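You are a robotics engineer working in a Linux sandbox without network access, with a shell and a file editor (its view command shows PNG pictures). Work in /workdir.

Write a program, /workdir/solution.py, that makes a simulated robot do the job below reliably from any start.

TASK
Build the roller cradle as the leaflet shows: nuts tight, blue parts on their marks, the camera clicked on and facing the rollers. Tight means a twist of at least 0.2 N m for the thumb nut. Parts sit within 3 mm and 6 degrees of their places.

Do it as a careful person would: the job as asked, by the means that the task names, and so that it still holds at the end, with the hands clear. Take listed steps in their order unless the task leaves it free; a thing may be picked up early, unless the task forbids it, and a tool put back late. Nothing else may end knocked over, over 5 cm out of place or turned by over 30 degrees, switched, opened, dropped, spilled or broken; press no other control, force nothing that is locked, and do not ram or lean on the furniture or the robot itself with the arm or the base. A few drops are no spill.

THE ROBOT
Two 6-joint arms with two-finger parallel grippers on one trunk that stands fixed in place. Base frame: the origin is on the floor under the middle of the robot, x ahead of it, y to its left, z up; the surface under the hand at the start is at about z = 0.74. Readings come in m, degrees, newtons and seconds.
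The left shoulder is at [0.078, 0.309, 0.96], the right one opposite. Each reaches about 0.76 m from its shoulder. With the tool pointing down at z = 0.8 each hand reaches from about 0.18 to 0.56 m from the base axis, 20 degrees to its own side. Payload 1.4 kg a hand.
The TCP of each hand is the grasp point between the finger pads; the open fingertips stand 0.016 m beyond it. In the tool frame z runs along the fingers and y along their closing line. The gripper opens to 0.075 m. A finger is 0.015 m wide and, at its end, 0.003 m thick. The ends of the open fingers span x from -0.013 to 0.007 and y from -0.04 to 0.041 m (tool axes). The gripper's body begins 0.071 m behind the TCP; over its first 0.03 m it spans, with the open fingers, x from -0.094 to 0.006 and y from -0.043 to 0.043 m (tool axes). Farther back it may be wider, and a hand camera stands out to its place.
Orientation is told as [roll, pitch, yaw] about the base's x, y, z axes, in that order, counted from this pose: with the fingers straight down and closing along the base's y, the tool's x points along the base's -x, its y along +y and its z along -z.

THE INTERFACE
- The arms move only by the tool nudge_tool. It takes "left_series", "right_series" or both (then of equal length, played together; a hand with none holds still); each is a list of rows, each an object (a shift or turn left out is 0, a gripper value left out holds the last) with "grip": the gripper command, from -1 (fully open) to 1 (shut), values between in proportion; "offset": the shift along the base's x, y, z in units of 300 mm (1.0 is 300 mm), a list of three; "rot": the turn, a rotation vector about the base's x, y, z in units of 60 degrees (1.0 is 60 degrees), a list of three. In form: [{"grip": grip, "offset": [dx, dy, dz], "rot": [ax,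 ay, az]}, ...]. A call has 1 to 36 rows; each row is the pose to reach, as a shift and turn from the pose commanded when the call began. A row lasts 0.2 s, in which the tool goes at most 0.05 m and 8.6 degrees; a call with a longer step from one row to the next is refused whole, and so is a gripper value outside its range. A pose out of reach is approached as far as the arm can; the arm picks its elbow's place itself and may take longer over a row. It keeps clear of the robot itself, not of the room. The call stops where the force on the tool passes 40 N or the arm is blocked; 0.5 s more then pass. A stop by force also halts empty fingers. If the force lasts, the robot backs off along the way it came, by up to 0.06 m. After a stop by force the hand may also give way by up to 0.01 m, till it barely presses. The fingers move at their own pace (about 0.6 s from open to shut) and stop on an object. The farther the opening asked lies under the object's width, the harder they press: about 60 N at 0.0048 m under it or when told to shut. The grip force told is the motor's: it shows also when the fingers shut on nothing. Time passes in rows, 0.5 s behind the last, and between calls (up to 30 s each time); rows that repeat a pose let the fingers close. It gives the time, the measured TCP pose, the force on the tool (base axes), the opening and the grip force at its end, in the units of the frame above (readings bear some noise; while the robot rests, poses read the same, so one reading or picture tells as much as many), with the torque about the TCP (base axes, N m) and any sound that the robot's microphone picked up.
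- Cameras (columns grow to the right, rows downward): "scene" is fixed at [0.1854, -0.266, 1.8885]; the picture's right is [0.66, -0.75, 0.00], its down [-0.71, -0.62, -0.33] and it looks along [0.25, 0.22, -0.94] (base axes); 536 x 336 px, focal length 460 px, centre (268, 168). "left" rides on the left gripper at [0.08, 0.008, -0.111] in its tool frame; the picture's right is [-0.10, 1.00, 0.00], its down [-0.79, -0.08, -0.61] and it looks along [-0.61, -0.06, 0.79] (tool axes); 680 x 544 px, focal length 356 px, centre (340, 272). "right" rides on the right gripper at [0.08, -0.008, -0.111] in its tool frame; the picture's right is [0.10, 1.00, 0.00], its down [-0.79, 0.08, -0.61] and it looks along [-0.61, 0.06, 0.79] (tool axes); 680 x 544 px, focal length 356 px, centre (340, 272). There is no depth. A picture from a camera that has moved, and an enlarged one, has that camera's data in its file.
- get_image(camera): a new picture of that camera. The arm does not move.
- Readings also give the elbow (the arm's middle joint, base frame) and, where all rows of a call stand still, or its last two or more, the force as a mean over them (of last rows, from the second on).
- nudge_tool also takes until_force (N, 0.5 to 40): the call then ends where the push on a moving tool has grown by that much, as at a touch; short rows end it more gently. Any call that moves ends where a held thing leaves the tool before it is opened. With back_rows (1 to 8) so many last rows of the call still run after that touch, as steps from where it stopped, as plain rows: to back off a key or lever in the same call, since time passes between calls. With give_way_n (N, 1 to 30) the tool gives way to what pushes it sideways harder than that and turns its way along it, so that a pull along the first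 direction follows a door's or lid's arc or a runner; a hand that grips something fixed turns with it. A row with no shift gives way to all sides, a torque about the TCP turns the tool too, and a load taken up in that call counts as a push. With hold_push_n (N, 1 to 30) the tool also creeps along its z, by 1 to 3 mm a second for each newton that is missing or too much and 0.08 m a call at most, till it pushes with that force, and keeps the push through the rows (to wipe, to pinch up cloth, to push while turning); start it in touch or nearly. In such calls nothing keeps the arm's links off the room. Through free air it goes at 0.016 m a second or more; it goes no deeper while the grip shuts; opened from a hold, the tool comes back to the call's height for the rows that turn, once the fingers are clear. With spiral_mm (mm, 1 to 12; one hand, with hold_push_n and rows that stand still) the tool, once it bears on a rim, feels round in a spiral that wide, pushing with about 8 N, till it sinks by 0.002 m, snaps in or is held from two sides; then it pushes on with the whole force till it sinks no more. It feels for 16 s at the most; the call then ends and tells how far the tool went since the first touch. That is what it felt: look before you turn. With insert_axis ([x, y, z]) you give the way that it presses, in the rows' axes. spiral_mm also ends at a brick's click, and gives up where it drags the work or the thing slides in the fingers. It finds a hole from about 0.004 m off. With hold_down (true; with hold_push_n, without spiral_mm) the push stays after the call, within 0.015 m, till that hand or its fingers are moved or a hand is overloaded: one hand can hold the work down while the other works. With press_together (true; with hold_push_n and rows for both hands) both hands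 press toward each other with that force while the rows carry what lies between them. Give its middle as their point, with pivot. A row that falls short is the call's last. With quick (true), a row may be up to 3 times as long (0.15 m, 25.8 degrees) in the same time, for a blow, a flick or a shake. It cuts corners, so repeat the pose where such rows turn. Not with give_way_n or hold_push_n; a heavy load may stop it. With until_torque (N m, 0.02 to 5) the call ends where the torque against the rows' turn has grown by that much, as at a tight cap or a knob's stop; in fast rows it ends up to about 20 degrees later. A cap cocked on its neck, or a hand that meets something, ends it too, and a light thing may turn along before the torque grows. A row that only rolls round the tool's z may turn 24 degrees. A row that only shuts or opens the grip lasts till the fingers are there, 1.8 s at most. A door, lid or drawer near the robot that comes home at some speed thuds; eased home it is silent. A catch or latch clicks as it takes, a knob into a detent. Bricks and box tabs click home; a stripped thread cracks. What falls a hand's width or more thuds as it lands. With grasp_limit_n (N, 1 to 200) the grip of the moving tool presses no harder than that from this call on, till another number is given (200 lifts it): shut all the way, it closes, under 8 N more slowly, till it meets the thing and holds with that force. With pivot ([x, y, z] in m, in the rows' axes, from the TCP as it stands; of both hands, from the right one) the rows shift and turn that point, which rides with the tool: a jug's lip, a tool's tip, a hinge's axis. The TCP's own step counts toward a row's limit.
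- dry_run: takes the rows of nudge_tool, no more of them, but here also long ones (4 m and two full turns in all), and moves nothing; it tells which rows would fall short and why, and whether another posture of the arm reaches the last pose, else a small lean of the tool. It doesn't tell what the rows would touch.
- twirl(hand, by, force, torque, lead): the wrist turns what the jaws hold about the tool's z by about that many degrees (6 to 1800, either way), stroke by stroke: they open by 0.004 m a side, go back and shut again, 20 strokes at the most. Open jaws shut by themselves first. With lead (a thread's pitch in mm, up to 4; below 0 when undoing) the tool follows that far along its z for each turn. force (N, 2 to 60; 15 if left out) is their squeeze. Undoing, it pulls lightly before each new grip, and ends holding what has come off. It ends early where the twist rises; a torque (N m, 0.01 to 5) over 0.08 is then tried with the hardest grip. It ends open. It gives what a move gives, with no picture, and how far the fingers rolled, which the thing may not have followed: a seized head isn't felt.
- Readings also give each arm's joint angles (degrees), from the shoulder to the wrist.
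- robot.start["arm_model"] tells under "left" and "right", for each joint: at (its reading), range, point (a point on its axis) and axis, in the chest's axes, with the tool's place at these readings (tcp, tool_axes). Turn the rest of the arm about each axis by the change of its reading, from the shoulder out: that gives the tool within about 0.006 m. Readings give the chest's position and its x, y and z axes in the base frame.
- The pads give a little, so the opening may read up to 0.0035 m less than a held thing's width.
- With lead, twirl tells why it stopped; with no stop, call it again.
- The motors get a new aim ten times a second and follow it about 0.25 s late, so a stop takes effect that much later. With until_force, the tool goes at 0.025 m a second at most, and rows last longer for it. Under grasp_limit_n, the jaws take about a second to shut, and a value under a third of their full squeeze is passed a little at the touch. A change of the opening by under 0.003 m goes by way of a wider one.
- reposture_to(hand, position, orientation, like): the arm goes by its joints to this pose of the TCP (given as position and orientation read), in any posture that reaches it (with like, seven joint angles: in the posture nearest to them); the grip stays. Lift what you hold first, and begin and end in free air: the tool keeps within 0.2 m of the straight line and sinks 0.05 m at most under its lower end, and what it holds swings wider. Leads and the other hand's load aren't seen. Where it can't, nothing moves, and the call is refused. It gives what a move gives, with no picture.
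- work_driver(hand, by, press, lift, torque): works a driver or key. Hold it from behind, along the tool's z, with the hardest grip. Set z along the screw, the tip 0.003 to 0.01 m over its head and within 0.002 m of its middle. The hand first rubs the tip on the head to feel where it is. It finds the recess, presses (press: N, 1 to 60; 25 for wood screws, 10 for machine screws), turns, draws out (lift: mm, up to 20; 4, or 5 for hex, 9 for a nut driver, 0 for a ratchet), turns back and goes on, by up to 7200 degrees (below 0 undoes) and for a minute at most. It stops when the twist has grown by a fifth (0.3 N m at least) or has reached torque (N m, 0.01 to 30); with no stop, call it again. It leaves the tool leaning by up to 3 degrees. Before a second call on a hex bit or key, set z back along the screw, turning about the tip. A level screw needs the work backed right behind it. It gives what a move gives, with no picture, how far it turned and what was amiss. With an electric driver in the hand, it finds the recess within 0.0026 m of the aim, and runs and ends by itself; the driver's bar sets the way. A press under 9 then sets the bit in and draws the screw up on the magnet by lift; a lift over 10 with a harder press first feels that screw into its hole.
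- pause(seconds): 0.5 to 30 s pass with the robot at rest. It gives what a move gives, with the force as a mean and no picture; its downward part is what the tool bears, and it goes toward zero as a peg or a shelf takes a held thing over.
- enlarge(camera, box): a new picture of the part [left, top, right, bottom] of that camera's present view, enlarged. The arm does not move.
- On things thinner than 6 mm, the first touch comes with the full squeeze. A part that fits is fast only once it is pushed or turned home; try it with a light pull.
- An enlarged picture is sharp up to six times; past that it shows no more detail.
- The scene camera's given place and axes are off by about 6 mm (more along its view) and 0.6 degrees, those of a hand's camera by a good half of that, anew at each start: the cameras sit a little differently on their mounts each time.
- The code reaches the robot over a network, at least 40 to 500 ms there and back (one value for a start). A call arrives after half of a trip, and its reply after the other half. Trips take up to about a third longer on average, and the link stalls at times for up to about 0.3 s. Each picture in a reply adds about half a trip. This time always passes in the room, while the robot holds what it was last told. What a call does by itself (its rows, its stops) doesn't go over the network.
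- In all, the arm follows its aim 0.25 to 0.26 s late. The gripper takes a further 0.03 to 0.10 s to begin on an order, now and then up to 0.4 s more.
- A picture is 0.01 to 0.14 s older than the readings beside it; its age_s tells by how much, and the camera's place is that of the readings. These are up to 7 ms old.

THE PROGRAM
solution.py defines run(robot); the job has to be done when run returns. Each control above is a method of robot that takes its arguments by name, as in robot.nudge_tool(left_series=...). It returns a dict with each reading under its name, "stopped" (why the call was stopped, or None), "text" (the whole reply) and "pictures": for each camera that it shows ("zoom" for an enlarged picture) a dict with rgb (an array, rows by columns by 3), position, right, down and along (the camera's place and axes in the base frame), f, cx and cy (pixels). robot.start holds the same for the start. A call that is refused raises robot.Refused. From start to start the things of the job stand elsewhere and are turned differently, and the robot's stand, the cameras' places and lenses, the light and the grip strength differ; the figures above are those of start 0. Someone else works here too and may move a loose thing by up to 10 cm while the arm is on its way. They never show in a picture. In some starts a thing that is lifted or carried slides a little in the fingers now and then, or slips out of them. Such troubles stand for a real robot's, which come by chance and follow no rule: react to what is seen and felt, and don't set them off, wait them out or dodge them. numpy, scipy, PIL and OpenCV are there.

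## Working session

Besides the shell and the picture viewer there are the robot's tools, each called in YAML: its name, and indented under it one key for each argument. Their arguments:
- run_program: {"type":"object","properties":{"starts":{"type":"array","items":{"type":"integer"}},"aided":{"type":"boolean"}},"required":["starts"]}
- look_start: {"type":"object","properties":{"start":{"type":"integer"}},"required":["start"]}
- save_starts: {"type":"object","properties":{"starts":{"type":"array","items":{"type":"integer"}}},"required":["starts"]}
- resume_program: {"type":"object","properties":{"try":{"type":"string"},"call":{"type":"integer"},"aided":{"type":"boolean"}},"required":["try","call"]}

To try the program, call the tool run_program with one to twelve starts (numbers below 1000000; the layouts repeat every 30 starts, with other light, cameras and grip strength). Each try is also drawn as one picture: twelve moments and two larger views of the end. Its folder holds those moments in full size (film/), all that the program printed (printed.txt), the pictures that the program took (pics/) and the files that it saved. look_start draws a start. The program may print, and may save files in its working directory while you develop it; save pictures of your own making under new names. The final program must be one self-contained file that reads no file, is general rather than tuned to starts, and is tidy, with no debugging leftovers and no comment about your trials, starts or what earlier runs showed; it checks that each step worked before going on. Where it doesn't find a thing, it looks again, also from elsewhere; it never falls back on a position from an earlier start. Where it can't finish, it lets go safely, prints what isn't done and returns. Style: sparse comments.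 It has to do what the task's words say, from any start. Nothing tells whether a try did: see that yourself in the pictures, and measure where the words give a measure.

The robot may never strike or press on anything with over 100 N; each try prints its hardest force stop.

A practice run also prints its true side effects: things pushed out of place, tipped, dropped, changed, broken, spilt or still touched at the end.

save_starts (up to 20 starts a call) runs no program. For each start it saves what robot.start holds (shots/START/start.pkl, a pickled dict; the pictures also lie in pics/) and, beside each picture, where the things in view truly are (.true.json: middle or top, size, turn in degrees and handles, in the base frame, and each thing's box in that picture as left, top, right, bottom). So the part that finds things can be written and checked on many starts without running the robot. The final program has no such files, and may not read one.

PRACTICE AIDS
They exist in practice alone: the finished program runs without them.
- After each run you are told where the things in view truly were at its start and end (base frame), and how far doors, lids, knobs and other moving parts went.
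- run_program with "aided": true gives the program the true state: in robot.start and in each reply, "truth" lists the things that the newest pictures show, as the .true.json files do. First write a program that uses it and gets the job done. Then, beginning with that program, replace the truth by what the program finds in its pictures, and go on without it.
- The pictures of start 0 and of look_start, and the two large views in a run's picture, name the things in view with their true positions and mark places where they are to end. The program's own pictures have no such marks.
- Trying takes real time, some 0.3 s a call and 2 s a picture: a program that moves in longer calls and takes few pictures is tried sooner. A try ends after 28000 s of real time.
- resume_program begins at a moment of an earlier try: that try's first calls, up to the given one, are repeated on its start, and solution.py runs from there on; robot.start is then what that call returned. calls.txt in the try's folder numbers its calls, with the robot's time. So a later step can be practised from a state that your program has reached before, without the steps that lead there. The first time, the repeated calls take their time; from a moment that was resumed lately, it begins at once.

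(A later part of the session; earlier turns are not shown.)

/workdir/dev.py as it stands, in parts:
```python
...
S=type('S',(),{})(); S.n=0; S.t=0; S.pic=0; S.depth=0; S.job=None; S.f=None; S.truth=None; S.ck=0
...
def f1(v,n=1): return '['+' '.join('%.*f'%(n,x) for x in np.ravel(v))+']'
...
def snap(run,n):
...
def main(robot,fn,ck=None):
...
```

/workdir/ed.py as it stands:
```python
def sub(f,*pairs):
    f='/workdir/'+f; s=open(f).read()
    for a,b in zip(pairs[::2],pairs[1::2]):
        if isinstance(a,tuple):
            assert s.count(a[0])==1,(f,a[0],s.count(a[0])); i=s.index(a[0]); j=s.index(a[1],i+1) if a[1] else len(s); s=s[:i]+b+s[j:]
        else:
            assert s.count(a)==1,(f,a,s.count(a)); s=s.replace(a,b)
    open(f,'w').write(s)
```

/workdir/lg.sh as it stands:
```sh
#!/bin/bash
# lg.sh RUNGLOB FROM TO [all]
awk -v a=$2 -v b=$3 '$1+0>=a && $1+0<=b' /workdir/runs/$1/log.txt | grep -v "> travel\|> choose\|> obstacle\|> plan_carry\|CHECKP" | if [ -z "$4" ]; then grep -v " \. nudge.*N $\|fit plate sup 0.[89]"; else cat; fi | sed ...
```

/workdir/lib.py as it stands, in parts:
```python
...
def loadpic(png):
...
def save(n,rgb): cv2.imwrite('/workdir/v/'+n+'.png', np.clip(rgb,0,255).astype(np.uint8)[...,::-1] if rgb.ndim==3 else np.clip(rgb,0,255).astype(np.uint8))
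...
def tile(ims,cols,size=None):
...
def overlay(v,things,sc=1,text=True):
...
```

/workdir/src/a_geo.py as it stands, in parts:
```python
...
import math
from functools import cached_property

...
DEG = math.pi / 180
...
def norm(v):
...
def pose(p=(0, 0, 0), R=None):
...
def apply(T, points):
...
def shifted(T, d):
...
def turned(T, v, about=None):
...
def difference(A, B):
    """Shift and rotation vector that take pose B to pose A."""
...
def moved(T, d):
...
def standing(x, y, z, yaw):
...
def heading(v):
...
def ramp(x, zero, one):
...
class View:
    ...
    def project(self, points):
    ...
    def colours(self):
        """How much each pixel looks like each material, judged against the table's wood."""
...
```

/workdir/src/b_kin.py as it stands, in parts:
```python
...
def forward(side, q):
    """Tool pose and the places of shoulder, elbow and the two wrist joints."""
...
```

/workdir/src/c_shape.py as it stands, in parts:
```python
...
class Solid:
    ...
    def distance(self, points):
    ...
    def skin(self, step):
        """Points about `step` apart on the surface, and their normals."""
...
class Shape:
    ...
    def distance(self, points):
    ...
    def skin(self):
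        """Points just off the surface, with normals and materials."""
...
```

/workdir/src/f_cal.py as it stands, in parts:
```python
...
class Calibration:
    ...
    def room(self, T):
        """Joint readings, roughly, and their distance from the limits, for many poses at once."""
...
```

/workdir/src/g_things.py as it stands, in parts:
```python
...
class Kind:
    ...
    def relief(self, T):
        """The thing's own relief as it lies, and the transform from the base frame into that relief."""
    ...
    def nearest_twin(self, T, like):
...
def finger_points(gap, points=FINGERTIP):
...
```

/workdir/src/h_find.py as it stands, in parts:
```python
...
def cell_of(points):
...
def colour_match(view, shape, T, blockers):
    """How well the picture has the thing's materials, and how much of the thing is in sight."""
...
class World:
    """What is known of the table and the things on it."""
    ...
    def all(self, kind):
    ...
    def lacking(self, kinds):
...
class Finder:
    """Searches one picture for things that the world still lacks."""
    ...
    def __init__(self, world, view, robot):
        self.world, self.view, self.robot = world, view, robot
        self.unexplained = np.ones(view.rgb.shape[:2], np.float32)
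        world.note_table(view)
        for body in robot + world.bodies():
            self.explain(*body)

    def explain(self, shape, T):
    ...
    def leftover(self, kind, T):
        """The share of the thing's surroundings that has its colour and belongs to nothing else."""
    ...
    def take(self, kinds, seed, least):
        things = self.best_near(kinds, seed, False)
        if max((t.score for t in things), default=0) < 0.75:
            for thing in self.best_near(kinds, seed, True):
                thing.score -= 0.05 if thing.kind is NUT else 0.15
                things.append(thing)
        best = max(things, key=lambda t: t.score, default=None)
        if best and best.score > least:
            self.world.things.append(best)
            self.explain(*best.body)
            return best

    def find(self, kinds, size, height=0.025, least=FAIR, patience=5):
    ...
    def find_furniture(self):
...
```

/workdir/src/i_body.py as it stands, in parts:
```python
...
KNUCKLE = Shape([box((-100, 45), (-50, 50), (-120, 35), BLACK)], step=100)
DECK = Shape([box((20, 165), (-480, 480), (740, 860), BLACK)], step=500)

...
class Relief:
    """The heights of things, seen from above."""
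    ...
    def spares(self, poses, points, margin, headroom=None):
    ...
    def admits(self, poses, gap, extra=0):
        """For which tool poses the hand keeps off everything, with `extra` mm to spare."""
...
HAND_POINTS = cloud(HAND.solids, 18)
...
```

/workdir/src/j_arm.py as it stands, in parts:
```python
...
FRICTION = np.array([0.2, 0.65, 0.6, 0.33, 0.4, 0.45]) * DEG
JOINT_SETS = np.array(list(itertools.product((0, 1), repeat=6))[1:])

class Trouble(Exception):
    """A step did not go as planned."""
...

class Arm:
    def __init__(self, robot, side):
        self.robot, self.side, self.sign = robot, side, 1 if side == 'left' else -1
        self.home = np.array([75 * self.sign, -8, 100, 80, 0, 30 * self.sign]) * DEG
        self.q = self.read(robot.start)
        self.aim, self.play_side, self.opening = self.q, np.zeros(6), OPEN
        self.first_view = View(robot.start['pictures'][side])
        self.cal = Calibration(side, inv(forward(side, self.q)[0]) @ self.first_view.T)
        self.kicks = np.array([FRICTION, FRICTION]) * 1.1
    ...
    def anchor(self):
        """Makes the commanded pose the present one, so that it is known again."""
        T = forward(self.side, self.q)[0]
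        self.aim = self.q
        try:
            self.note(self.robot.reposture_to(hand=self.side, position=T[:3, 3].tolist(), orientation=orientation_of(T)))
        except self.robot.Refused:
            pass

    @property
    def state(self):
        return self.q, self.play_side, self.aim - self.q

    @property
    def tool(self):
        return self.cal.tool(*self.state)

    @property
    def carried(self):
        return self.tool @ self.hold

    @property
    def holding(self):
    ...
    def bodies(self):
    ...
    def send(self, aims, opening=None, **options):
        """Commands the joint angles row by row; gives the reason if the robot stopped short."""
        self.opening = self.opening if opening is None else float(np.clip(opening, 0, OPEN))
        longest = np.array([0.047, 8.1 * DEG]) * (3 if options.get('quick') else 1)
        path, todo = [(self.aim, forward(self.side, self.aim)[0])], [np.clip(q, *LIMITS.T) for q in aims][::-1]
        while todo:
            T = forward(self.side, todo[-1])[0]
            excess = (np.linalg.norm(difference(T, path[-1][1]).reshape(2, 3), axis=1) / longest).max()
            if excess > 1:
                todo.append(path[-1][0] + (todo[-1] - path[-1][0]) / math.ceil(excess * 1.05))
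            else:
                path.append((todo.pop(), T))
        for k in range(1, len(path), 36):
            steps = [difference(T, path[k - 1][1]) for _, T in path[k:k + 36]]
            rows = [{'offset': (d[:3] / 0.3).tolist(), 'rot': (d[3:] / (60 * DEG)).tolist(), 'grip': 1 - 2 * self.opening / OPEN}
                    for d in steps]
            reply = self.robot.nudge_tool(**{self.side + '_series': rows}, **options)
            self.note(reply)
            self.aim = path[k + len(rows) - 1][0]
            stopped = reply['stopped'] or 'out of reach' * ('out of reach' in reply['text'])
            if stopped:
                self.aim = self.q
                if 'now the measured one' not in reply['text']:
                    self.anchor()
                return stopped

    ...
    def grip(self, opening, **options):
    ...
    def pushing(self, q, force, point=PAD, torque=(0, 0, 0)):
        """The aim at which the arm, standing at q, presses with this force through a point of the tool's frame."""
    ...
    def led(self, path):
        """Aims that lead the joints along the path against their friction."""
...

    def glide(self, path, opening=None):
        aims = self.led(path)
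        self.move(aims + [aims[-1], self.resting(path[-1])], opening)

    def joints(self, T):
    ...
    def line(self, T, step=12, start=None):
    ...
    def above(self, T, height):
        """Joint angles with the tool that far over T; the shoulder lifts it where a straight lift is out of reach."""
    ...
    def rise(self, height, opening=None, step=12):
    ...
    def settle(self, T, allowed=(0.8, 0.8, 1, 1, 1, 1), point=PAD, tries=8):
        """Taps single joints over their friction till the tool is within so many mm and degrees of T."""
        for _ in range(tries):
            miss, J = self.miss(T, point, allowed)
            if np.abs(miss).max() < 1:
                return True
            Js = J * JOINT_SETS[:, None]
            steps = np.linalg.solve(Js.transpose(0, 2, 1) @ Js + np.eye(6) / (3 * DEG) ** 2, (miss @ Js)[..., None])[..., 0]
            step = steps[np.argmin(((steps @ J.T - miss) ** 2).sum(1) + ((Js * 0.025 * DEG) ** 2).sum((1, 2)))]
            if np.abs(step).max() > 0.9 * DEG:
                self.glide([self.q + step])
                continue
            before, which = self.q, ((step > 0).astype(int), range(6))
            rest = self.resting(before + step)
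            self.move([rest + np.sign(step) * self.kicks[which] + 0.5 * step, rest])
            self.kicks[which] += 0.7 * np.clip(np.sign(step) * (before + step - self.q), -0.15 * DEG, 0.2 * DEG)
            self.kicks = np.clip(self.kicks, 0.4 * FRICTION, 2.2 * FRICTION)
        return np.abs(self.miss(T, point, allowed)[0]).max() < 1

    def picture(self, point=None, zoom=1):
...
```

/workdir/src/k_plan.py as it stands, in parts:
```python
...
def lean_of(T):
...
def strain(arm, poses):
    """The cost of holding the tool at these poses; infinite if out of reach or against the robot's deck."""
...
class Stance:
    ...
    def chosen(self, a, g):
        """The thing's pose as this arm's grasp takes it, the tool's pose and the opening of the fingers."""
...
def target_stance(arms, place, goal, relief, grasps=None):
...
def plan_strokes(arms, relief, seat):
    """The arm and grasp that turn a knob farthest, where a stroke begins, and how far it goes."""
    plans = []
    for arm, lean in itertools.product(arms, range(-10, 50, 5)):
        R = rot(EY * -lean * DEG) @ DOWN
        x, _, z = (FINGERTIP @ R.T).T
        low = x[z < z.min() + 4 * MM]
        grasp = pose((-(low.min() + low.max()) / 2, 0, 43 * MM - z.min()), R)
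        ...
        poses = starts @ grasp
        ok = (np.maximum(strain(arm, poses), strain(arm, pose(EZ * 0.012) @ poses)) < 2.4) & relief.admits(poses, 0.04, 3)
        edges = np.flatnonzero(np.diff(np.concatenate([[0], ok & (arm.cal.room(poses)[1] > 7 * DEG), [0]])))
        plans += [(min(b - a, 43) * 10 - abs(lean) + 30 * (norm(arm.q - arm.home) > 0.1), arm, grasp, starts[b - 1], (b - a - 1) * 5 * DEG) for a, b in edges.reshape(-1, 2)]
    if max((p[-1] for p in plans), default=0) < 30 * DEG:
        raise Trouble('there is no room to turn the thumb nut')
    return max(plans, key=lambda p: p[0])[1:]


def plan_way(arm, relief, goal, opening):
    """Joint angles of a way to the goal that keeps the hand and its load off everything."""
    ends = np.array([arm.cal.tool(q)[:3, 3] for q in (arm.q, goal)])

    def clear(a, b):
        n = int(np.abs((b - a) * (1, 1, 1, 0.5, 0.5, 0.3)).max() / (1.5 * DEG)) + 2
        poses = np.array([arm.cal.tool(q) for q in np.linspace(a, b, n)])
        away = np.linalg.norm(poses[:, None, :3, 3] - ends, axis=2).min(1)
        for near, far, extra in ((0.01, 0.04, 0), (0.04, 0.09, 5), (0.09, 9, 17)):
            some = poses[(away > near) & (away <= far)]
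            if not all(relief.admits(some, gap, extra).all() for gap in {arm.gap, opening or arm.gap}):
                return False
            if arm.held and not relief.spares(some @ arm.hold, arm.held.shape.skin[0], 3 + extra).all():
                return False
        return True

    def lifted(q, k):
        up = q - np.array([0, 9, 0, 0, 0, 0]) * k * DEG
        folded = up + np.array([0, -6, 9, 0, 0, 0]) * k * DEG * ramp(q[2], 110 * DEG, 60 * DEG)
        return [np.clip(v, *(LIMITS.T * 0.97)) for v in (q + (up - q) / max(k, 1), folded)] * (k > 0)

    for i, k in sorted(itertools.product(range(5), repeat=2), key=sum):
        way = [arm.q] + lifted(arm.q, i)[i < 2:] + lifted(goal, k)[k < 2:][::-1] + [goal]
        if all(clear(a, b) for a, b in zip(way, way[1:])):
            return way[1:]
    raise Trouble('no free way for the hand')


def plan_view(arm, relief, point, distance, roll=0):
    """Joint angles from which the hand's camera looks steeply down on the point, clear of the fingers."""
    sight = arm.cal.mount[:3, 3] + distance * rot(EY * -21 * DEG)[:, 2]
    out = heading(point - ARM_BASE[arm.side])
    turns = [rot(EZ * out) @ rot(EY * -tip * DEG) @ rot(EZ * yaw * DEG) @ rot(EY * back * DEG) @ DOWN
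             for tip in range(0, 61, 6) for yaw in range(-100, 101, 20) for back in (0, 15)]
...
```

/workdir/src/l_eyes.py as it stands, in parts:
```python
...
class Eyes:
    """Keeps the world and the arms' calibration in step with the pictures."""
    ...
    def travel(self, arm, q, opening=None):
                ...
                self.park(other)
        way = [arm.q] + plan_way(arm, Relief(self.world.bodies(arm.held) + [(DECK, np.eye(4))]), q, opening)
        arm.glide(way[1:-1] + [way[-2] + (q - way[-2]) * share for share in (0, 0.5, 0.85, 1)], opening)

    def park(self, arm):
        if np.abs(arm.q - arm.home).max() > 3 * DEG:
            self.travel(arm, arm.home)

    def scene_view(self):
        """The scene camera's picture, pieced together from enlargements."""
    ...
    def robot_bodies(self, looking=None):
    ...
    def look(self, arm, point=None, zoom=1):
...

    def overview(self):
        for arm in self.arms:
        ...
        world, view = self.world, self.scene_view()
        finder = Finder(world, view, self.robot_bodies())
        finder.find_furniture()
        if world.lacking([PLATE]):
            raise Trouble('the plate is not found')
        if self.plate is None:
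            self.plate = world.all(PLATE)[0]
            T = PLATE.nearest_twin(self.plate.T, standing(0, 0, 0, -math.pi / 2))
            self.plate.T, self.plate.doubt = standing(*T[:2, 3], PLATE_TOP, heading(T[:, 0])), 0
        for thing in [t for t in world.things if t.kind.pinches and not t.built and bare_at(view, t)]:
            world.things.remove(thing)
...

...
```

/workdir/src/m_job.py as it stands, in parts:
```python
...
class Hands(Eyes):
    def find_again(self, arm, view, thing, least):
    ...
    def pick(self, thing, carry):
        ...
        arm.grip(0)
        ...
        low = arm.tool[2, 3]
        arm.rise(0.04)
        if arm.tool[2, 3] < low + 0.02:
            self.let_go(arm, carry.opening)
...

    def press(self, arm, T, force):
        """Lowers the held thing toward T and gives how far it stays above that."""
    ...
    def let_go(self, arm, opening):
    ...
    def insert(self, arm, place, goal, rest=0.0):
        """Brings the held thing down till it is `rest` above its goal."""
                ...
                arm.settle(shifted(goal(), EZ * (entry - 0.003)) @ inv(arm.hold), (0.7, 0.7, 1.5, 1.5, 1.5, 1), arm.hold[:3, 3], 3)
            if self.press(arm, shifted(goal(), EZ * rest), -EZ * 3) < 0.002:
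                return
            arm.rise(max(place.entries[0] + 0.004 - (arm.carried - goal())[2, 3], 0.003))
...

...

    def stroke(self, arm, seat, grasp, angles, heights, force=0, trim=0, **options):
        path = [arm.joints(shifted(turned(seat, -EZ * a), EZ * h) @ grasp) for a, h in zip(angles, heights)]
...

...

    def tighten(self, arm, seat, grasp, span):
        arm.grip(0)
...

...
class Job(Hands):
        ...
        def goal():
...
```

```bash
cd /workdir && cat >> lib.py <<'E'
class Replay:
    """feeds saved scene pictures to Eyes.scene_view"""
    def __init__(s,run,k=0):
        fs=sorted(glob.glob('/workdir/runs/%s/pics/*.png'%run),key=lambda f:int(os.path.basename(f).split('_')[0])); i=[j for j,f in enumerate(fs) if 'scene' in f and '000_' not in f][k]; s.fs=iter(fs[i:])
    def get_image(s,camera): return {'pictures':{'scene':loadpic(next(s.fs))}}
    def enlarge(s,camera,box): return {'pictures':{'zoom':loadpic(next(s.fs))}}
def scene(run,k=0):
    e=Eyes.__new__(Eyes); e.robot=Replay(run,k); return e.scene_view()
E
cat > t14.py <<'E'
from lib import *
v=scene('015_start36'); w=World(); f=Finder(w,v,[])
oj=Finder.judge
def j(s,k,T):
    t=oj(s,k,T); print(k.name,t.centre,t.score,colour_match(v,k.shape,t.T,[]),s.leftover(k,t.T),w.table[cell_of(t.centre)]); A.append(t); return t
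A=[]; Finder.judge=j
f.find([PLATE],0.11,0.012)
save('a',tile([overlay(v,A),np.dstack([v.colours[...,WOOD],v.colours[...,BLACK],v.colours[...,METAL]])*255,np.dstack([w.table,w.bare,w.bare])*255],2,(700,460)))
E
python3 t14.py
```

```text
plate [ 0.4353 -0.0545  0.7532] 0.6893773930230689 (0.7709833979606628, 1.0) 0.14399582147598267 1
```

View /workdir/v/a.png

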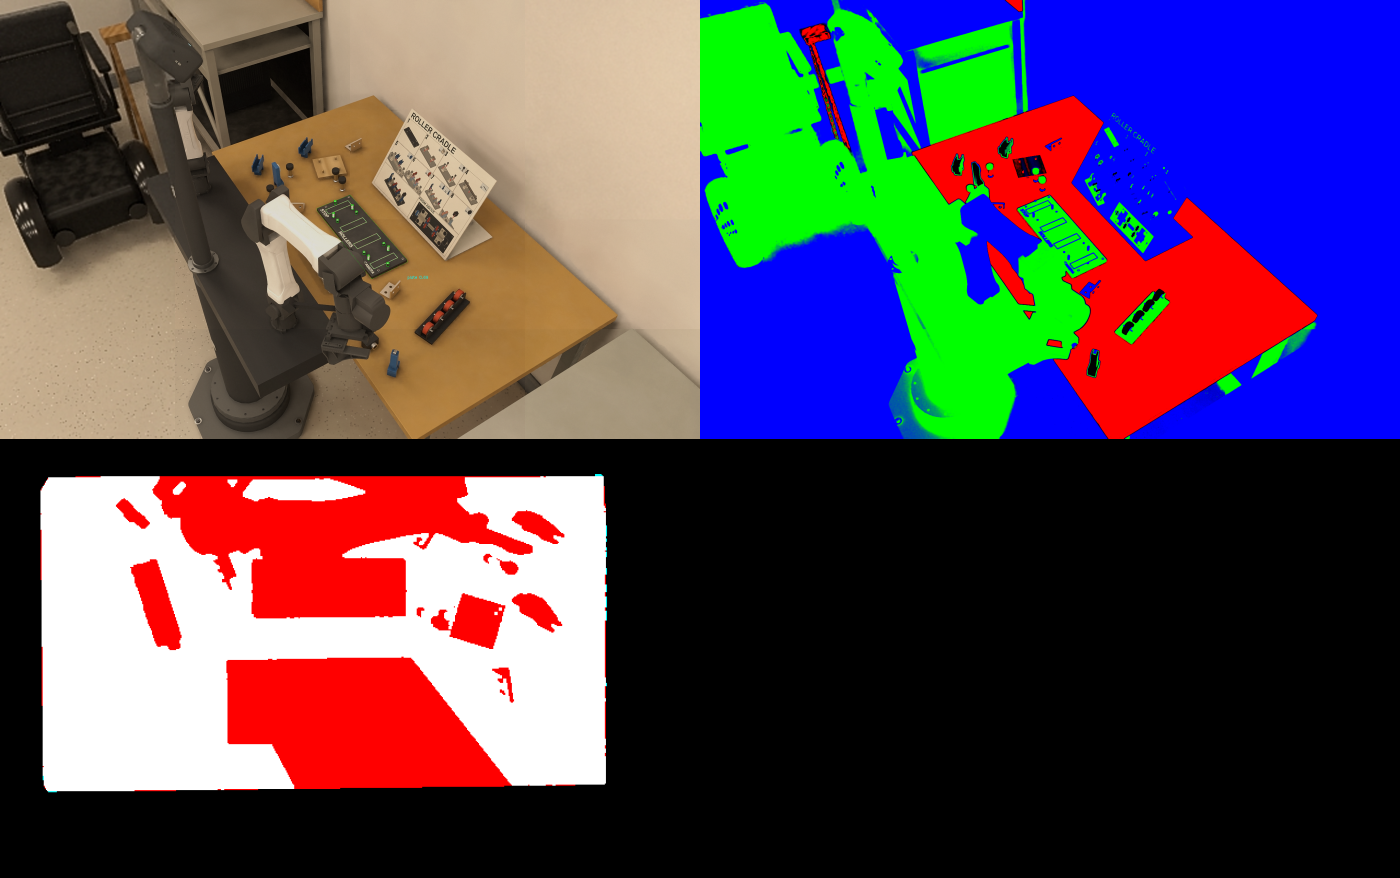

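```bash
cd /workdir && python3 - <<'E'
from ed import sub
sub('src/l_eyes.py',
"""        way = [arm.q] + plan_way(""","""        if arm.parked:
            arm.anchor()
        way = [arm.q] + plan_way(""",
"        if np.abs(arm.q - arm.home).max() > 3 * DEG:","        if not arm.parked:",
("        finder = Finder(world, view, self.robot_bodies())\n        finder.find_furniture()","        for thing in [t for t in world.things if t.kind.pinches and not t.built and bare_at"),
"""        if self.plate is None:
            self.find_plate(view)
""",
"    def overview(self):",
"""    def find_plate(self, view):
        world = self.world
        Finder(world, view, self.robot_bodies()).find_furniture()
        Finder(world, view, []).find_furniture()
        for arm in self.arms:
            if world.lacking([PLATE, LEAFLET]):
                self.travel(arm, LOOKOUT * (-arm.sign, 1, 1, 1, 1, 1), OPEN)
                Finder(world, arm.picture(), self.robot_bodies(arm)).find_furniture()
                self.park(arm)
        for kind in world.lacking([PLATE, LEAFLET]):
            raise Trouble(f'the {kind.name} is not found')
        self.plate = world.all(PLATE)[0]
        T = PLATE.nearest_twin(self.plate.T, standing(0, 0, 0, -math.pi / 2))
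        self.plate.T, self.plate.doubt = standing(*T[:2, 3], PLATE_TOP, heading(T[:, 0])), 0

    def overview(self):""")
sub('src/j_arm.py',
"JOINT_SETS =","PACE = np.array([2, 2.5, 4, 4, 4, 22]) * DEG\nLOOKOUT = np.array([35, -15, 95, 80, 0, 0]) * DEG\nJOINT_SETS =",
"    @property\n    def carried(self):","""    @property
    def parked(self):
        return np.abs(self.q - self.home).max() < 3 * DEG

    @property
    def carried(self):""",
"""        for _ in range(tries):
            miss, J = self.miss(T, point, allowed)
            if np.abs(miss).max() < 1:
                return True
""","""        for k in range(tries):
            miss, J = self.miss(T, point, allowed)
            if np.abs(miss).max() < 1 + 0.1 * k:
                return True
            if k == 4 and np.abs(miss).max() > 3:
                self.anchor()
""",
"        return np.abs(self.miss(T, point, allowed)[0]).max() < 1\n","        return np.abs(self.miss(T, point, allowed)[0]).max() < 2\n")
sub('src/h_find.py',"for body in robot + world.bodies():","for body in robot + world.bodies(*world.all(BOARD)):",
"            self.explain(*best.body)\n","            if best.kind is not BOARD:\n                self.explain(*best.body)\n")
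sub('src/k_plan.py',"range(-10, 50, 5)","range(-10, 60, 5)",
"strain(arm, pose(EZ * 0.012) @ poses)) < 2.4)","strain(arm, pose(EZ * 0.012) @ poses)) < 1.2)",
("        edges = np.flatnonzero(np.diff","    if max((p[-1]"),
"""        for a, b in np.flatnonzero(np.diff(np.pad(ok, 1))).reshape(-1, 2):
            plans.append((min(b - a, 43) * 10 - 2 * abs(lean) - 30 * arm.parked, arm, grasp, starts[b - 1], (b - a - 1) * 5 * DEG))
""")
sub('src/m_job.py',
("    def stroke(","    def tighten("),
'''    def stroke(self, arm, seat, grasp, angles, heights, force=0, **options):
        """Turns the hand about the stud, easing in and out, from the first angle and height to the last."""
        def path(rows):
            shares = (1 - np.cos(np.linspace(0, math.pi, rows + 1))) / 2
            a, h = (np.interp(shares, np.linspace(0, 1, len(v)), v) for v in (angles, heights))
            return [arm.joints(shifted(turned(seat, -EZ * a[k]), EZ * h[k]) @ grasp) for k in range(rows + 1)]

        way = path(int(12 * np.abs(np.diff(path(12), axis=0) / PACE).max()) + 2)[1:]
        return arm.send([arm.pushing(q, EZ * force) for q in arm.led(way)] + [way[-1]], **options)

    def start_nut(self, arm, seat):
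        arm.grip(LIGHT_GRIP)
        self.stroke(arm, seat, inv(arm.hold), (0, 70 * DEG), (THREAD, THREAD - 70 * DEG * LEAD), -3)
        self.let_go(arm, WIDE_GRIP)

    def screw(self, nut, seat):
        """Runs the thumb nut down its stud, stroke by stroke, with a grip that slips before the thread suffers."""
        arm, grasp, seat, span = plan_strokes(self.arms, Relief(self.world.bodies(nut)), seat)
        nut.T, nut.level, nut.doubt = shifted(seat, EZ * (nut.T - seat)[2, 3]), False, 1.5
        self.travel(arm, arm.above(nut.T @ grasp, 0.02), WIDE_GRIP)
        seated = False
        for k in range(int(1.5 * THREAD / LEAD / span) + 4):
            if k % 3 == 0 or seated:
                self.find_again(arm, self.look(arm, nut.centre, 1.8), nut, 0.45)
            height = (nut.T - seat)[2, 3]
            if not arm.settle(shifted(seat, EZ * height) @ grasp, (2, 2, 1.6, 2, 2, 5)):
                raise Trouble('the fingers do not get to the thumb nut')
            if seated and height < 0.8 * MM:
                if self.tighten(arm, seat, grasp, span):
                    arm.held, arm.hold = nut, inv(arm.tool) @ seat
                    self.let_go(arm, WIDE_GRIP)
                    return arm
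            else:
                arm.grip(LIGHT_GRIP)
                pace = {'quick': True} if height > span * LEAD + 0.5 * MM else {'until_torque': 0.1}
                seated = self.stroke(arm, seat, grasp, (0, span), (max(height, 0), max(height - span * LEAD, 0)), **pace)
                seated = seated or height < span * LEAD
            angle = (heading(seat[:, 0]) - heading((arm.tool @ inv(grasp))[:, 0]) + 1) % (2 * math.pi) - 1
            height = max(height - angle * LEAD, 0)
            nut.T = shifted(seat, EZ * height)
            arm.grip(WIDE_GRIP)
            self.stroke(arm, seat, grasp, (min(angle, span), 0), height + np.array([2, 5, 5, 4, 0.5]) * MM, quick=True)
        raise Trouble('the thumb nut does not run down')

''',
"""            if self.press(arm, shifted(goal(), EZ * rest), -EZ * 3) < 0.002:
                return""","""            if self.press(arm, shifted(goal(), EZ * rest), -EZ * 3) < 0.002 and norm((arm.carried - goal())[:2, 3]) < 0.003:
                return""")
E
cat > t14.py <<'E'
from dev import *
for run,n in (('015_start31',310),('015_start38',210),('015_start35',412)):
    n=min((int(os.path.basename(f)[:4]) for f in glob.glob('runs/%s/s/*.pkl'%run)),key=lambda m:abs(m-n))
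    job,arm,v=snap(run,n)
    for p in job.steps[1]:
        seat=p.goal(job.plate)
        nuts=[t for t in job.world.all(NUT) if norm(t.T[:2,3]-seat[:2,3])<.01]
        a,grasp,s,span=plan_strokes(job.arms,Relief(job.world.bodies(*nuts)),seat)
        qs=np.array([a.joints(turned(s,-EZ*x*span)@grasp) for x in (1-np.cos(np.linspace(0,np.pi,13)))/2])
        print(run,n,f1(seat[:2,3]*1e3,0),a.side,'r %.0f'%(norm((seat[:3,3]-ARM_BASE[a.side])[:2])*1e3),'lean %.0f span %.0f'%(lean_of(grasp)/DEG,span/DEG),f1(12*np.abs(np.diff(qs,axis=0)/PACE).max(0),0))
E
python3 t14.py
cat > solution.py <<'E'
import sys; sys.path.insert(0,'/workdir')
from dev import *
S.limit=1
def run(robot): main(robot,full,'015_start35/ck0466.pkl')
E
```

```text
015_start31 310 [591 6] left r 607 lean 50 span 100 [16 21 28 30 36 6]
015_start31 310 [590 -210] right r 538 lean 40 span 140 [18 28 36 42 40 9]
015_start31 310 [518 6] left r 544 lean 40 span 130 [16 25 32 37 37 8]
015_start31 310 [518 -210] right r 466 lean 5 span 225 [10 11 13 1 7 15]
015_start38 212 [531 64] left r 527 lean 25 span 150 [8 19 24 27 26 10]
015_start38 212 [532 -152] right r 494 lean 5 span 225 [9 13 16 3 7 15]
015_start38 212 [459 64] left r 463 lean -0 span 225 [15 21 25 12 0 15]
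015_start38 212 [459 -152] right r 425 lean -0 span 230 [16 17 19 8 0 15]
015_start35 412 [428 109] left r 415 lean -0 span 230 [17 17 19 8 0 15]
015_start35 412 [428 -107] right r 416 lean -0 span 230 [17 17 18 8 0 15]
015_start35 412 [356 109] left r 352 lean -0 span 230 [19 15 15 6 0 14]
015_start35 412 [356 -107] left r 503 lean 10 span 215 [4 1 1 11 14 15]
```

```bash
cd /workdir && sed -i 's/PACE = np.array(\[2, 2.5, 4, 4, 4, 22\])/PACE = np.array([2.5, 3, 5, 5.5, 5.5, 22])/' src/j_arm.py
```

```text
(no output)
```

resume_program:
  try: "015_start35"
  call: 466

```text
start 35: the program ran to its end; ended at 1044 s after 124 calls; force stops 0; side effects: vc rail is still touched; picture: runs/018_start35/film.png
truly, at the start (base frame, m): cradle bracket middle [0.573, 0.245, 0.76], turned -80.0 degrees; cradle bracket middle [0.522, 0.515, 0.76], turned -29.0 degrees; cradle bracket middle [0.47, -0.218, 0.76], turned -26.0 degrees; cradle bracket middle [0.29, -0.253, 0.76], turned 159.0 degrees; cradle rail middle [0.236, 0.073, 0.75], turned 61.0 degrees; roller saddle middle [0.414, 0.487, 0.767], turned -103.0 degrees; roller middle [0.44, -0.334, 0.77], turned -76.0 degrees; roller middle [0.489, -0.322, 0.77], turned -76.0 degrees; roller saddle middle [0.377, 0.206, 0.767], turned -177.0 degrees; roller middle [0.537, -0.31, 0.77], turned -76.0 degrees; roller middle [0.586, -0.298, 0.77], turned -76.0 degrees; end stop middle [0.226, 0.248, 0.79], turned -173.0 degrees; camera post middle [0.347, -0.417, 0.788], turned 179.0 degrees; thumb nut middle [0.455, 0.276, 0.766], turned 41.0 degrees; thumb nut middle [0.418, 0.356, 0.778], turned -170.0 degrees; thumb nut middle [0.57, 0.404, 0.766], turned -51.0 degrees
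truly, at the end (base frame, m): cradle bracket middle [0.431, -0.095, 0.772], turned -90.0 degrees; cradle bracket middle [0.43, 0.095, 0.772], turned -91.0 degrees; cradle bracket middle [0.369, -0.095, 0.772], turned 90.0 degrees; cradle bracket middle [0.37, 0.095, 0.772], turned 91.0 degrees; cradle rail middle [0.237, 0.073, 0.787], turned 62.0 degrees; roller saddle middle [0.414, 0.487, 0.767], turned -103.0 degrees; roller middle [0.44, -0.334, 0.77], turned -76.0 degrees; roller middle [0.489, -0.322, 0.77], turned -76.0 degrees; roller saddle middle [0.377, 0.206, 0.767], turned -177.0 degrees; roller middle [0.537, -0.31, 0.77], turned -76.0 degrees; roller middle [0.586, -0.298, 0.77], turned -76.0 degrees; end stop middle [0.226, 0.248, 0.79], turned -173.0 degrees; camera post middle [0.347, -0.417, 0.788], turned 179.0 degrees; thumb nut middle [0.436, -0.108, 0.783], turned -51.0 degrees; thumb nut middle [0.364, -0.108, 0.783], turned 117.0 degrees; thumb nut middle [0.436, 0.108, 0.783], turned 14.0 degrees
f len(S.troubles)>S.limit: raise Enough()
                                ^^^^^^^^^^^^^^
dev.Enough
['466 no loose thumb nut is found', '590 no free way for the hand'] calls 590 pics 25 t 1044 real 293 cpu 11
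```

```bash
cd /workdir; W=150 ./lg.sh '018_start35' 466 600 | grep -v stroke | tail -62; cat > t14.py <<'E'
from dev import *
job,arm,v=snap('018_start35',590)
place=job.steps[2][0]; thing=arm.held
stance = target_stance([arm], place, place.goal(job.plate), Relief(job.world.bodies(thing)), arm.grasps)
end, tool, opening = stance.chosen(0, 0)
g=arm.above(tool, place.entries[0] + 0.015)
print(f1(arm.q/DEG),f1(g/DEG),stance.table[0,:,0])
print(thing.T,end)
E
python3 t14.py
```

```text
 480 840.0 fit nut sup 0.86 seen 33 d [-3.6 -4.8 -0.7 0.1 -0.3 0.2] x2 2
 480 840.0 < choose <thumb nut [411 357 777]> 
 480 840.0 < plan_carry <carry left 0.6 w26 o42 lean 20 to [356 -107 756]> 
 480 840.0 > pick <thumb nut [411 357 777]> <carry left 0.6 w26 o42 lean 20 to [356 -107 756]>
 482 846.0 fit nut sup 0.84 seen 62 d [0.3 0.6 -0.7 0.2 0.1 -1.1] x2 1
 482 846.0 fit saddle sup 0.94 seen 163 d [0.4 0.8 0.7 -0.1 0.2 -0.0] x2 1
 485 849.7 settle 2 [-0.6 -0.0 -3.6 -0.1 0.1 0.0] -> [0.0 -0.2 0.1 -0.1 0.2 -0.0] 
 487 851.1 fit nut sup 0.80 seen 72 d [-0.5 -0.6 -0.1 0.1 0.0 -1.5] x2 0
 488 852.7 settle 1 [1.2 -0.4 -1.9 -0.1 -0.2 -1.5] -> [0.2 -0.7 -0.8 -0.3 -0.1 0.1] 
 491 855.6 fit nut sup 0.96 seen 59 d [0.3 -0.3 0.1 -0.4 0.0 0.1] x2 0
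 491 855.6 > seat left <at thumb nut [108 -36]>
 492 860.6 > insert left <at thumb nut [108 -36]> 0.0072
 492 860.6 > align left 0.015
 493 860.6 fit nut sup 0.88 seen 59 d [-0.1 0.1 0.1 0.1 0.0 0.2] x2 0
 498 866.7 . repos l 0 [354.2 -111.8 827.9] F [1 -2 0] Tz -0.02 gap 25.4 58N 
 501 869.8 settle 8 [1.1 1.4 -14.5 0.1 0.1 -0.2] -> [0.3 0.5 0.0 -0.1 0.3 -0.2] 
 502 869.8 fit nut sup 0.84 seen 59 d [0.1 -0.0 -0.1 0.0 -0.0 0.2] x2 0
 505 873.3 settle 3 [-1.0 -0.3 0.0 -0.1 0.3 -0.4] -> [-0.1 0.4 1.2 -0.0 0.3 0.0] 
 506 873.3 fit nut sup 0.77 seen 59 d [0.1 -0.0 -0.1 0.0 0.0 0.1] x2 0
 507 874.6 settle 1 [-0.2 -0.0 -3.6 -0.0 0.2 -0.1] -> [-0.2 0.7 -0.8 0.1 0.1 -0.0] 
 507 874.6 > press left
 508 876.1 < press -3.502e-05 
 510 880.7 > let_go left 0.039
 513 884.6 > screw <thumb nut [354 -108 789]>
 515 890.9 fit nut sup 0.80 seen 67 d [0.2 0.1 0.6 0.1 0.3 -2.7] x2 1
 517 893.4 settle 2 [-2.1 -0.1 -20.8 0.4 -0.0 -0.2] -> [-0.5 -0.3 0.7 0.1 0.0 -0.0] 
 523 905.7 settle 2 [1.8 -0.0 -2.0 -0.2 -0.1 0.5] -> [0.2 0.7 1.0 0.1 0.2 0.2] 
 529 918.3 settle 2 [2.0 1.3 -2.7 -0.2 0.0 0.7] -> [-0.6 1.0 -0.6 0.2 0.1 -0.1] 
 534 928.6 fit nut sup 0.83 seen 69 d [0.2 0.0 0.2 -0.1 0.2 0.6] x2 0
 535 929.9 settle 1 [2.3 1.4 -2.1 -0.1 -0.2 0.7] -> [1.3 0.2 -0.9 -0.2 -0.2 0.3] 
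 539 941.3 settle 0 [1.4 1.1 0.4 0.1 -0.2 0.3] -> [1.4 1.1 0.4 0.1 -0.2 0.3] 
 544 952.5 settle 1 [2.4 1.0 0.5 -0.1 -0.2 0.5] -> [-0.9 0.1 0.6 0.1 0.1 0.2] 
 549 963.5 fit nut sup 0.74 seen 69 d [0.2 0.0 0.0 -0.2 0.1 -0.4] x2 0
 549 963.5 settle 0 [1.9 1.7 0.6 0.2 -0.2 0.5] -> [1.9 1.7 0.6 0.2 -0.2 0.5] 
 553 974.0 settle 0 [1.5 2.0 -0.4 0.2 -0.0 0.3] -> [1.5 2.0 -0.4 0.2 -0.0 0.3] 
 558 985.1 settle 1 [2.0 1.9 0.2 -0.1 0.2 0.6] -> [1.1 -0.3 0.4 -0.2 -0.1 0.2] 
 563 995.5 fit nut sup 0.78 seen 70 d [0.2 0.2 -0.2 -0.2 0.2 2.9] x2 1
 564 996.8 settle 1 [2.3 1.2 0.2 -0.0 -0.2 0.6] -> [0.7 0.3 1.5 -0.2 0.2 0.2] 
 566 1011.0 . nudge l 36 [358.2 -112.5 817.0] F [2 -1 -1] Tz -0.08 gap 25.4 14N STOP stopped in row 31 (left hand): the torque grew by the amount aske
 569 1015.7 fit nut sup 0.81 seen 69 d [0.2 0.0 0.2 0.0 0.2 2.0] x2 1
 570 1017.0 settle 1 [2.4 0.1 1.7 -0.1 -0.4 -0.1] -> [-0.6 1.0 -0.3 0.3 0.0 -0.5] 
 570 1017.0 > tighten left 3.752
 572 1019.3 > twist left
 572 1019.3 < twist 0.5325 
 572 1019.3 < tighten True 
 572 1019.3 > let_go left 0.039
 575 1023.0 < screw left 
 576 1023.0 fit nut sup 0.83 seen 56 d [0.4 0.3 -0.4 0.0 0.1 -2.5] x2 1
 576 1023.0 < build cpu 7
 576 1023.0 BUILT <at thumb nut [108 -36]> [-0.3 0.3 -0.4 -0.1 0.0 -2.5]
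 576 1023.0 > build <at rail [0 0]>
 576 1023.0 < choose <rail [230 72 750]> 
 576 1023.0 < plan_carry <carry left 0.6 w20 o36 lean 20 to [392 1 752]> 
 576 1023.0 > pick <rail [230 72 750]> <carry left 0.6 w20 o36 lean 20 to [392 1 752]>
 578 1030.8 fit rail sup 0.96 seen 143 d [-2.6 0.8 -0.0 -0.1 0.0 -0.1] x2 1
 581 1034.4 settle 2 [1.5 -2.1 -1.2 -0.2 -0.5 -0.7] -> [-0.3 -1.3 1.2 -0.2 -0.1 -0.7] 
 583 1036.1 fit rail sup 0.92 seen 153 d [-0.9 -1.9 -0.6 0.1 -0.0 0.2] x2 1
 587 1040.6 settle 4 [-0.5 -4.1 -0.7 -0.3 -0.4 -0.6] -> [-1.1 -1.0 -0.5 -0.1 0.1 -0.5] 
 590 1043.5 fit rail sup 0.88 seen 124 d [-0.2 0.1 -0.2 0.2 -1.0 -0.4] x2 1
 590 1043.5 > seat left <at rail [0 0]>
 590 1043.5 TROUBLE no free way for the hand
 590 1043.5 Traceback (most recent call last):
[-44.9 13.4 134.2 25.1 -21.1 70.0] [-37.1 36.2 91.6 38.3 -17.7 49.1] [0.0192    inf    inf    inf    inf    inf    inf    inf]
[[ 0.4805 -0.877  -0.0007  0.2272]
 [ 0.877   0.4805 -0.0007  0.071 ]
 [ 0.0009 -0.0002  1.      0.7397]
 [ 0.      0.      0.      1.    ]] [[ 0.0001  1.      0.      0.392 ]
 [-1.      0.0001  0.      0.0008]
 [ 0.      0.      1.      0.752 ]
 [ 0.      0.      0.      1.    ]]
```

```bash
cd /workdir && cat > t14.py <<'E'
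from dev import *
ims=[]
for run in ('015_start35','015_start36','015_start38','015_start31'):
    v=scene(run); im=v.rgb.copy()
    for z,c in ((.86,(0,255,0)),(.74,(255,0,255))):
        P=np.array([[.165,-.48,z],[.165,.48,z]]); u=v.project(P).astype(int); cv2.line(im,tuple(u[0].tolist()),tuple(u[1].tolist()),c,1)
    u=v.project(np.array([[x,y,z] for x in (-.1,.3) for y in (-.55,.55) for z in (.74,.86)])); a=np.maximum(u.min(0),0).astype(int); b=u.max(0).astype(int)
    ims.append((255*(im[a[1]:b[1],a[0]:b[0]]/255)**.6).astype(np.uint8))
save('a',tile(ims,2,(700,520)))
E
python3 t14.py
```

```text
(no output)
```

View /workdir/v/a.png

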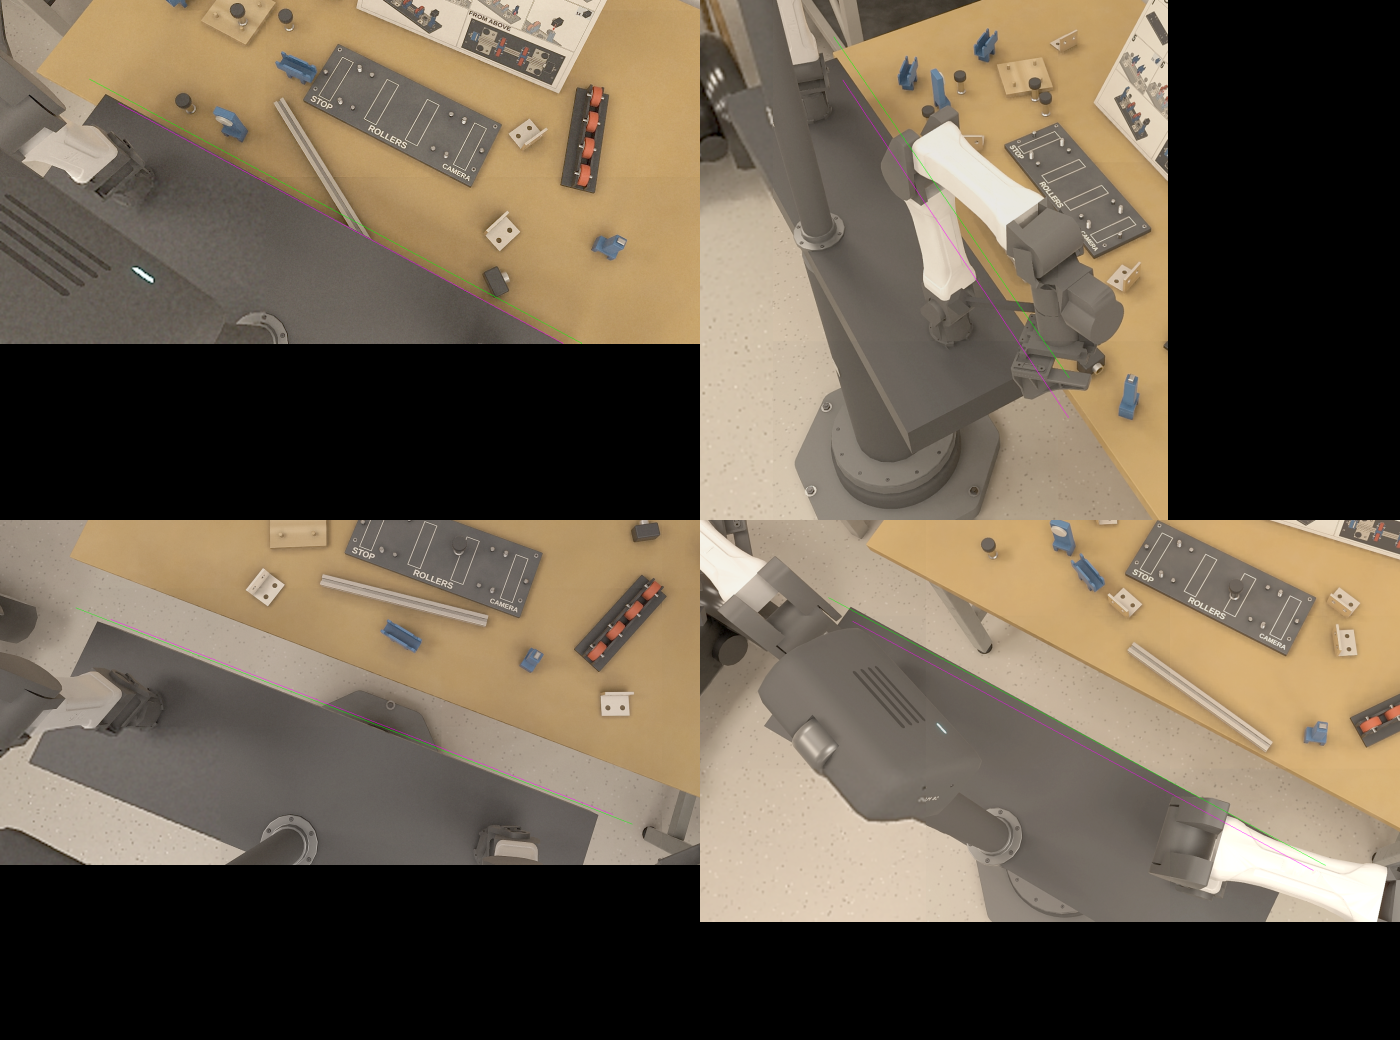

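```bash
cd /workdir && python3 - <<'E'
from ed import sub
sub('src/i_body.py',"box((20, 165), (-480, 480), (740, 860), BLACK)","box((-100, 162), (-450, 450), (800, 860), BLACK)")
sub('src/l_eyes.py',"Relief(self.world.bodies(arm.held) + [(DECK, np.eye(4))])","Relief(self.world.bodies(arm.held))")
sub('src/k_plan.py',("def plan_way(","def plan_view("),
'''def plan_way(arm, relief, goal, opening):
    """Joint angles of a way to the goal that keeps the hand and its load off everything."""
    load = apply(arm.hold, np.vstack([arm.held.shape.skin[0], arm.held.shape.corners])) if arm.held else np.array([PAD])
    outline = np.vstack([load, HAND_POINTS, finger_points(arm.gap)])
    ends = np.array([apply(arm.cal.tool(q), load[::9]) for q in (arm.q, goal)])

    def clear(a, b):
        n = int(np.abs((b - a) * (1, 1, 1, 0.5, 0.5, 0.3)).max() / (1.5 * DEG)) + 2
        poses = np.array([arm.cal.tool(q) for q in np.linspace(a, b, n)])
        away = np.array([np.linalg.norm(apply(T, load[::9]) - ends, axis=2).max(1).min() for T in poses])
        for near, far, extra in ((0.01, 0.04, 0), (0.04, 0.09, 5), (0.09, 9, 17)):
            some = poses[(away > near) & (away <= far)]
            if (any(DECK.distance(apply(inv(arm.cal.base) @ T, outline)).min() < (3 + extra) * MM for T in some)
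                    or not all(relief.admits(some, gap, extra).all() for gap in {arm.gap, opening or arm.gap})
                    or arm.held and not relief.spares(some, load, 3 + extra).all()):
                return False
        return True

    def lifted(q, k):
        up = q - np.array([0, 9, 0, 0, 0, 0]) * k * DEG
        folded = up + np.array([0, -6, 9, 0, 0, 0]) * k * DEG * ramp(q[2], 110 * DEG, 60 * DEG)
        return [np.clip(v, *(LIMITS.T * 0.97)) for v in (q + (up - q) / max(k, 1), folded)][max(2 - k, 0):]

    asides = [moved(arm.tool, np.array([x, 0, 0, 0, 0, a * DEG])) for a in (0, -15, 15, -28, 28) for x in (0.01, 0.035)]
    for start in [[arm.q]] + [[arm.q, arm.cal.joints(T)] for T in asides if arm.cal.room(T)[1] > 2 * DEG]:
        for i, k in sorted(itertools.product(range(5), repeat=2), key=sum):
            way = start + lifted(start[-1], i) + lifted(goal, k)[::-1] + [goal]
            if all(clear(a, b) for a, b in zip(way, way[1:])):
                return way[1:]
    raise Trouble('no free way for the hand')


''')
sub('src/m_job.py',"        arm.rise(0.04)\n        if arm.tool[2, 3] < low + 0.02:","        arm.rise(0.032 if kind is RAIL else 0.04)\n        if arm.tool[2, 3] < low + 0.018:")
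E
cat >> t14.py <<'E'
E
cat > t14.py <<'E'
from dev import *
job,arm,v=snap('018_start35',590)
place=job.steps[2][0]; thing=arm.held
stance = target_stance([arm], place, place.goal(job.plate), Relief(job.world.bodies(thing)), arm.grasps)
end, tool, opening = stance.chosen(0, 0)
g=arm.above(tool, place.entries[0] + 0.015)
t=time.time(); w=plan_way(arm,Relief(job.world.bodies(thing)),g,None); print(time.time()-t)
for q in [arm.q]+w: T=arm.cal.tool(q)@arm.hold; print(f1(q/DEG),f1(apply(T,[[-.155,0,0],[.155,0,0]])*1e3,0))
E
python3 t14.py; sed -i 's#015_start35/ck0466#018_start35/ck0576#; s/S.limit=1/S.limit=0/' solution.py; head -3 runs/018_start35/calls.txt; tail -2 runs/018_start35/calls.txt
```

```text
0.20342230796813965
[-44.9 13.4 134.2 25.1 -21.1 70.0] [300 208 778 155 -66 777]
[-43.5 14.8 132.3 26.2 -21.2 71.5] [310 208 778 165 -66 777]
[-37.1 -8.7 104.8 38.3 -17.7 49.1] [365 172 1002 341 -121 1099]
[-37.1 27.2 91.6 38.3 -17.7 49.1] [407 143 861 405 -165 890]
[-37.1 36.2 91.6 38.3 -17.7 49.1] [392 156 807 392 -154 807]
1 0.8 s reposture_to
2 1.6 s reposture_to
3 5.3 s nudge_tool
589 1043.5 s nudge_tool
590 1043.6 s get_image
```

```bash
cd /workdir && python3 - <<'E'
from ed import sub
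sub('src/k_plan.py',("    asides = [","    raise Trouble('no free way"),
'''    asides = [moved(arm.tool, np.array([x, 0, 0, 0, 0, a * DEG])) for x in (0.035, 0.01) for a in (0, -15, 15, -28, 28)]
    starts = [[arm.q]] + [[arm.q, arm.cal.joints(T)] for T in asides if arm.cal.room(T)[1] > 2 * DEG]
    for start, i, k in sorted(itertools.product(starts, range(5), range(5)), key=lambda c: 4 * len(c[0]) + c[1] + c[2]):
        way = start + lifted(start[-1], i) + lifted(goal, k)[::-1] + [goal]
        if all(clear(tuple(a), tuple(b)) for a, b in zip(way, way[1:])):
            return way
''',"    def clear(a, b):\n        n = int(np.abs((b - a) *","    @cache\n    def clear(a, b):\n        n = int(np.abs(np.subtract(b, a) *")
sub('src/a_geo.py',"import cached_property","import cache, cached_property")
sub('src/l_eyes.py',("        way = [arm.q] + plan_way(","    def park("),
'''        way = plan_way(arm, Relief(self.world.bodies(arm.held)), q, opening)
        arm.glide(np.vstack([arm.eased(a, b) for a, b in zip(way, way[1:])]), opening)

''')
sub('src/j_arm.py',"    def glide(self",'''    def eased(self, a, b):
        """Rows from one set of joint angles to another that begin and end slowly."""
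        poses = [forward(self.side, q)[0] for q in np.linspace(a, b, 7)]
        rows = np.arange(int(6.3 * max(row_length(*pair) for pair in zip(poses, poses[1:]))) + 3) + 0.5
        speeds = np.minimum(np.minimum(rows, rows[::-1]), 2)
        return a + np.outer(np.cumsum(speeds) / speeds.sum(), b - a)

    def glide(self''',
"        longest = np.array([0.047, 8.1 * DEG]) * (3 if options.get('quick') else 1)\n","",
"            excess = (np.linalg.norm(difference(T, path[-1][1]).reshape(2, 3), axis=1) / longest).max()","            excess = row_length(T, path[-1][1]) / (3 if options.get('quick') else 1)",
"class Arm:",'''def row_length(A, B):
    return (np.linalg.norm(difference(A, B).reshape(2, 3), axis=1) / (0.047, 8.1 * DEG)).max()


class Arm:''')
E
sed -i 's/for q in \[arm.q\]+w/for q in w/' t14.py; python3 t14.py; python3 --version
```

```text
0.2852973937988281
[-44.9 13.4 134.2 25.1 -21.1 70.0] [300 208 778 155 -66 777]
[-40.3 16.8 129.9 22.7 -19.6 59.1] [303 220 778 234 -82 777]
[-40.3 7.8 129.9 22.7 -19.6 59.1] [322 203 814 251 -98 835]
[-40.3 -1.2 129.9 22.7 -19.6 59.1] [337 190 854 261 -108 897]
[-37.1 36.2 91.6 38.3 -17.7 49.1] [392 156 807 392 -154 807]
Python 3.13.15
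```

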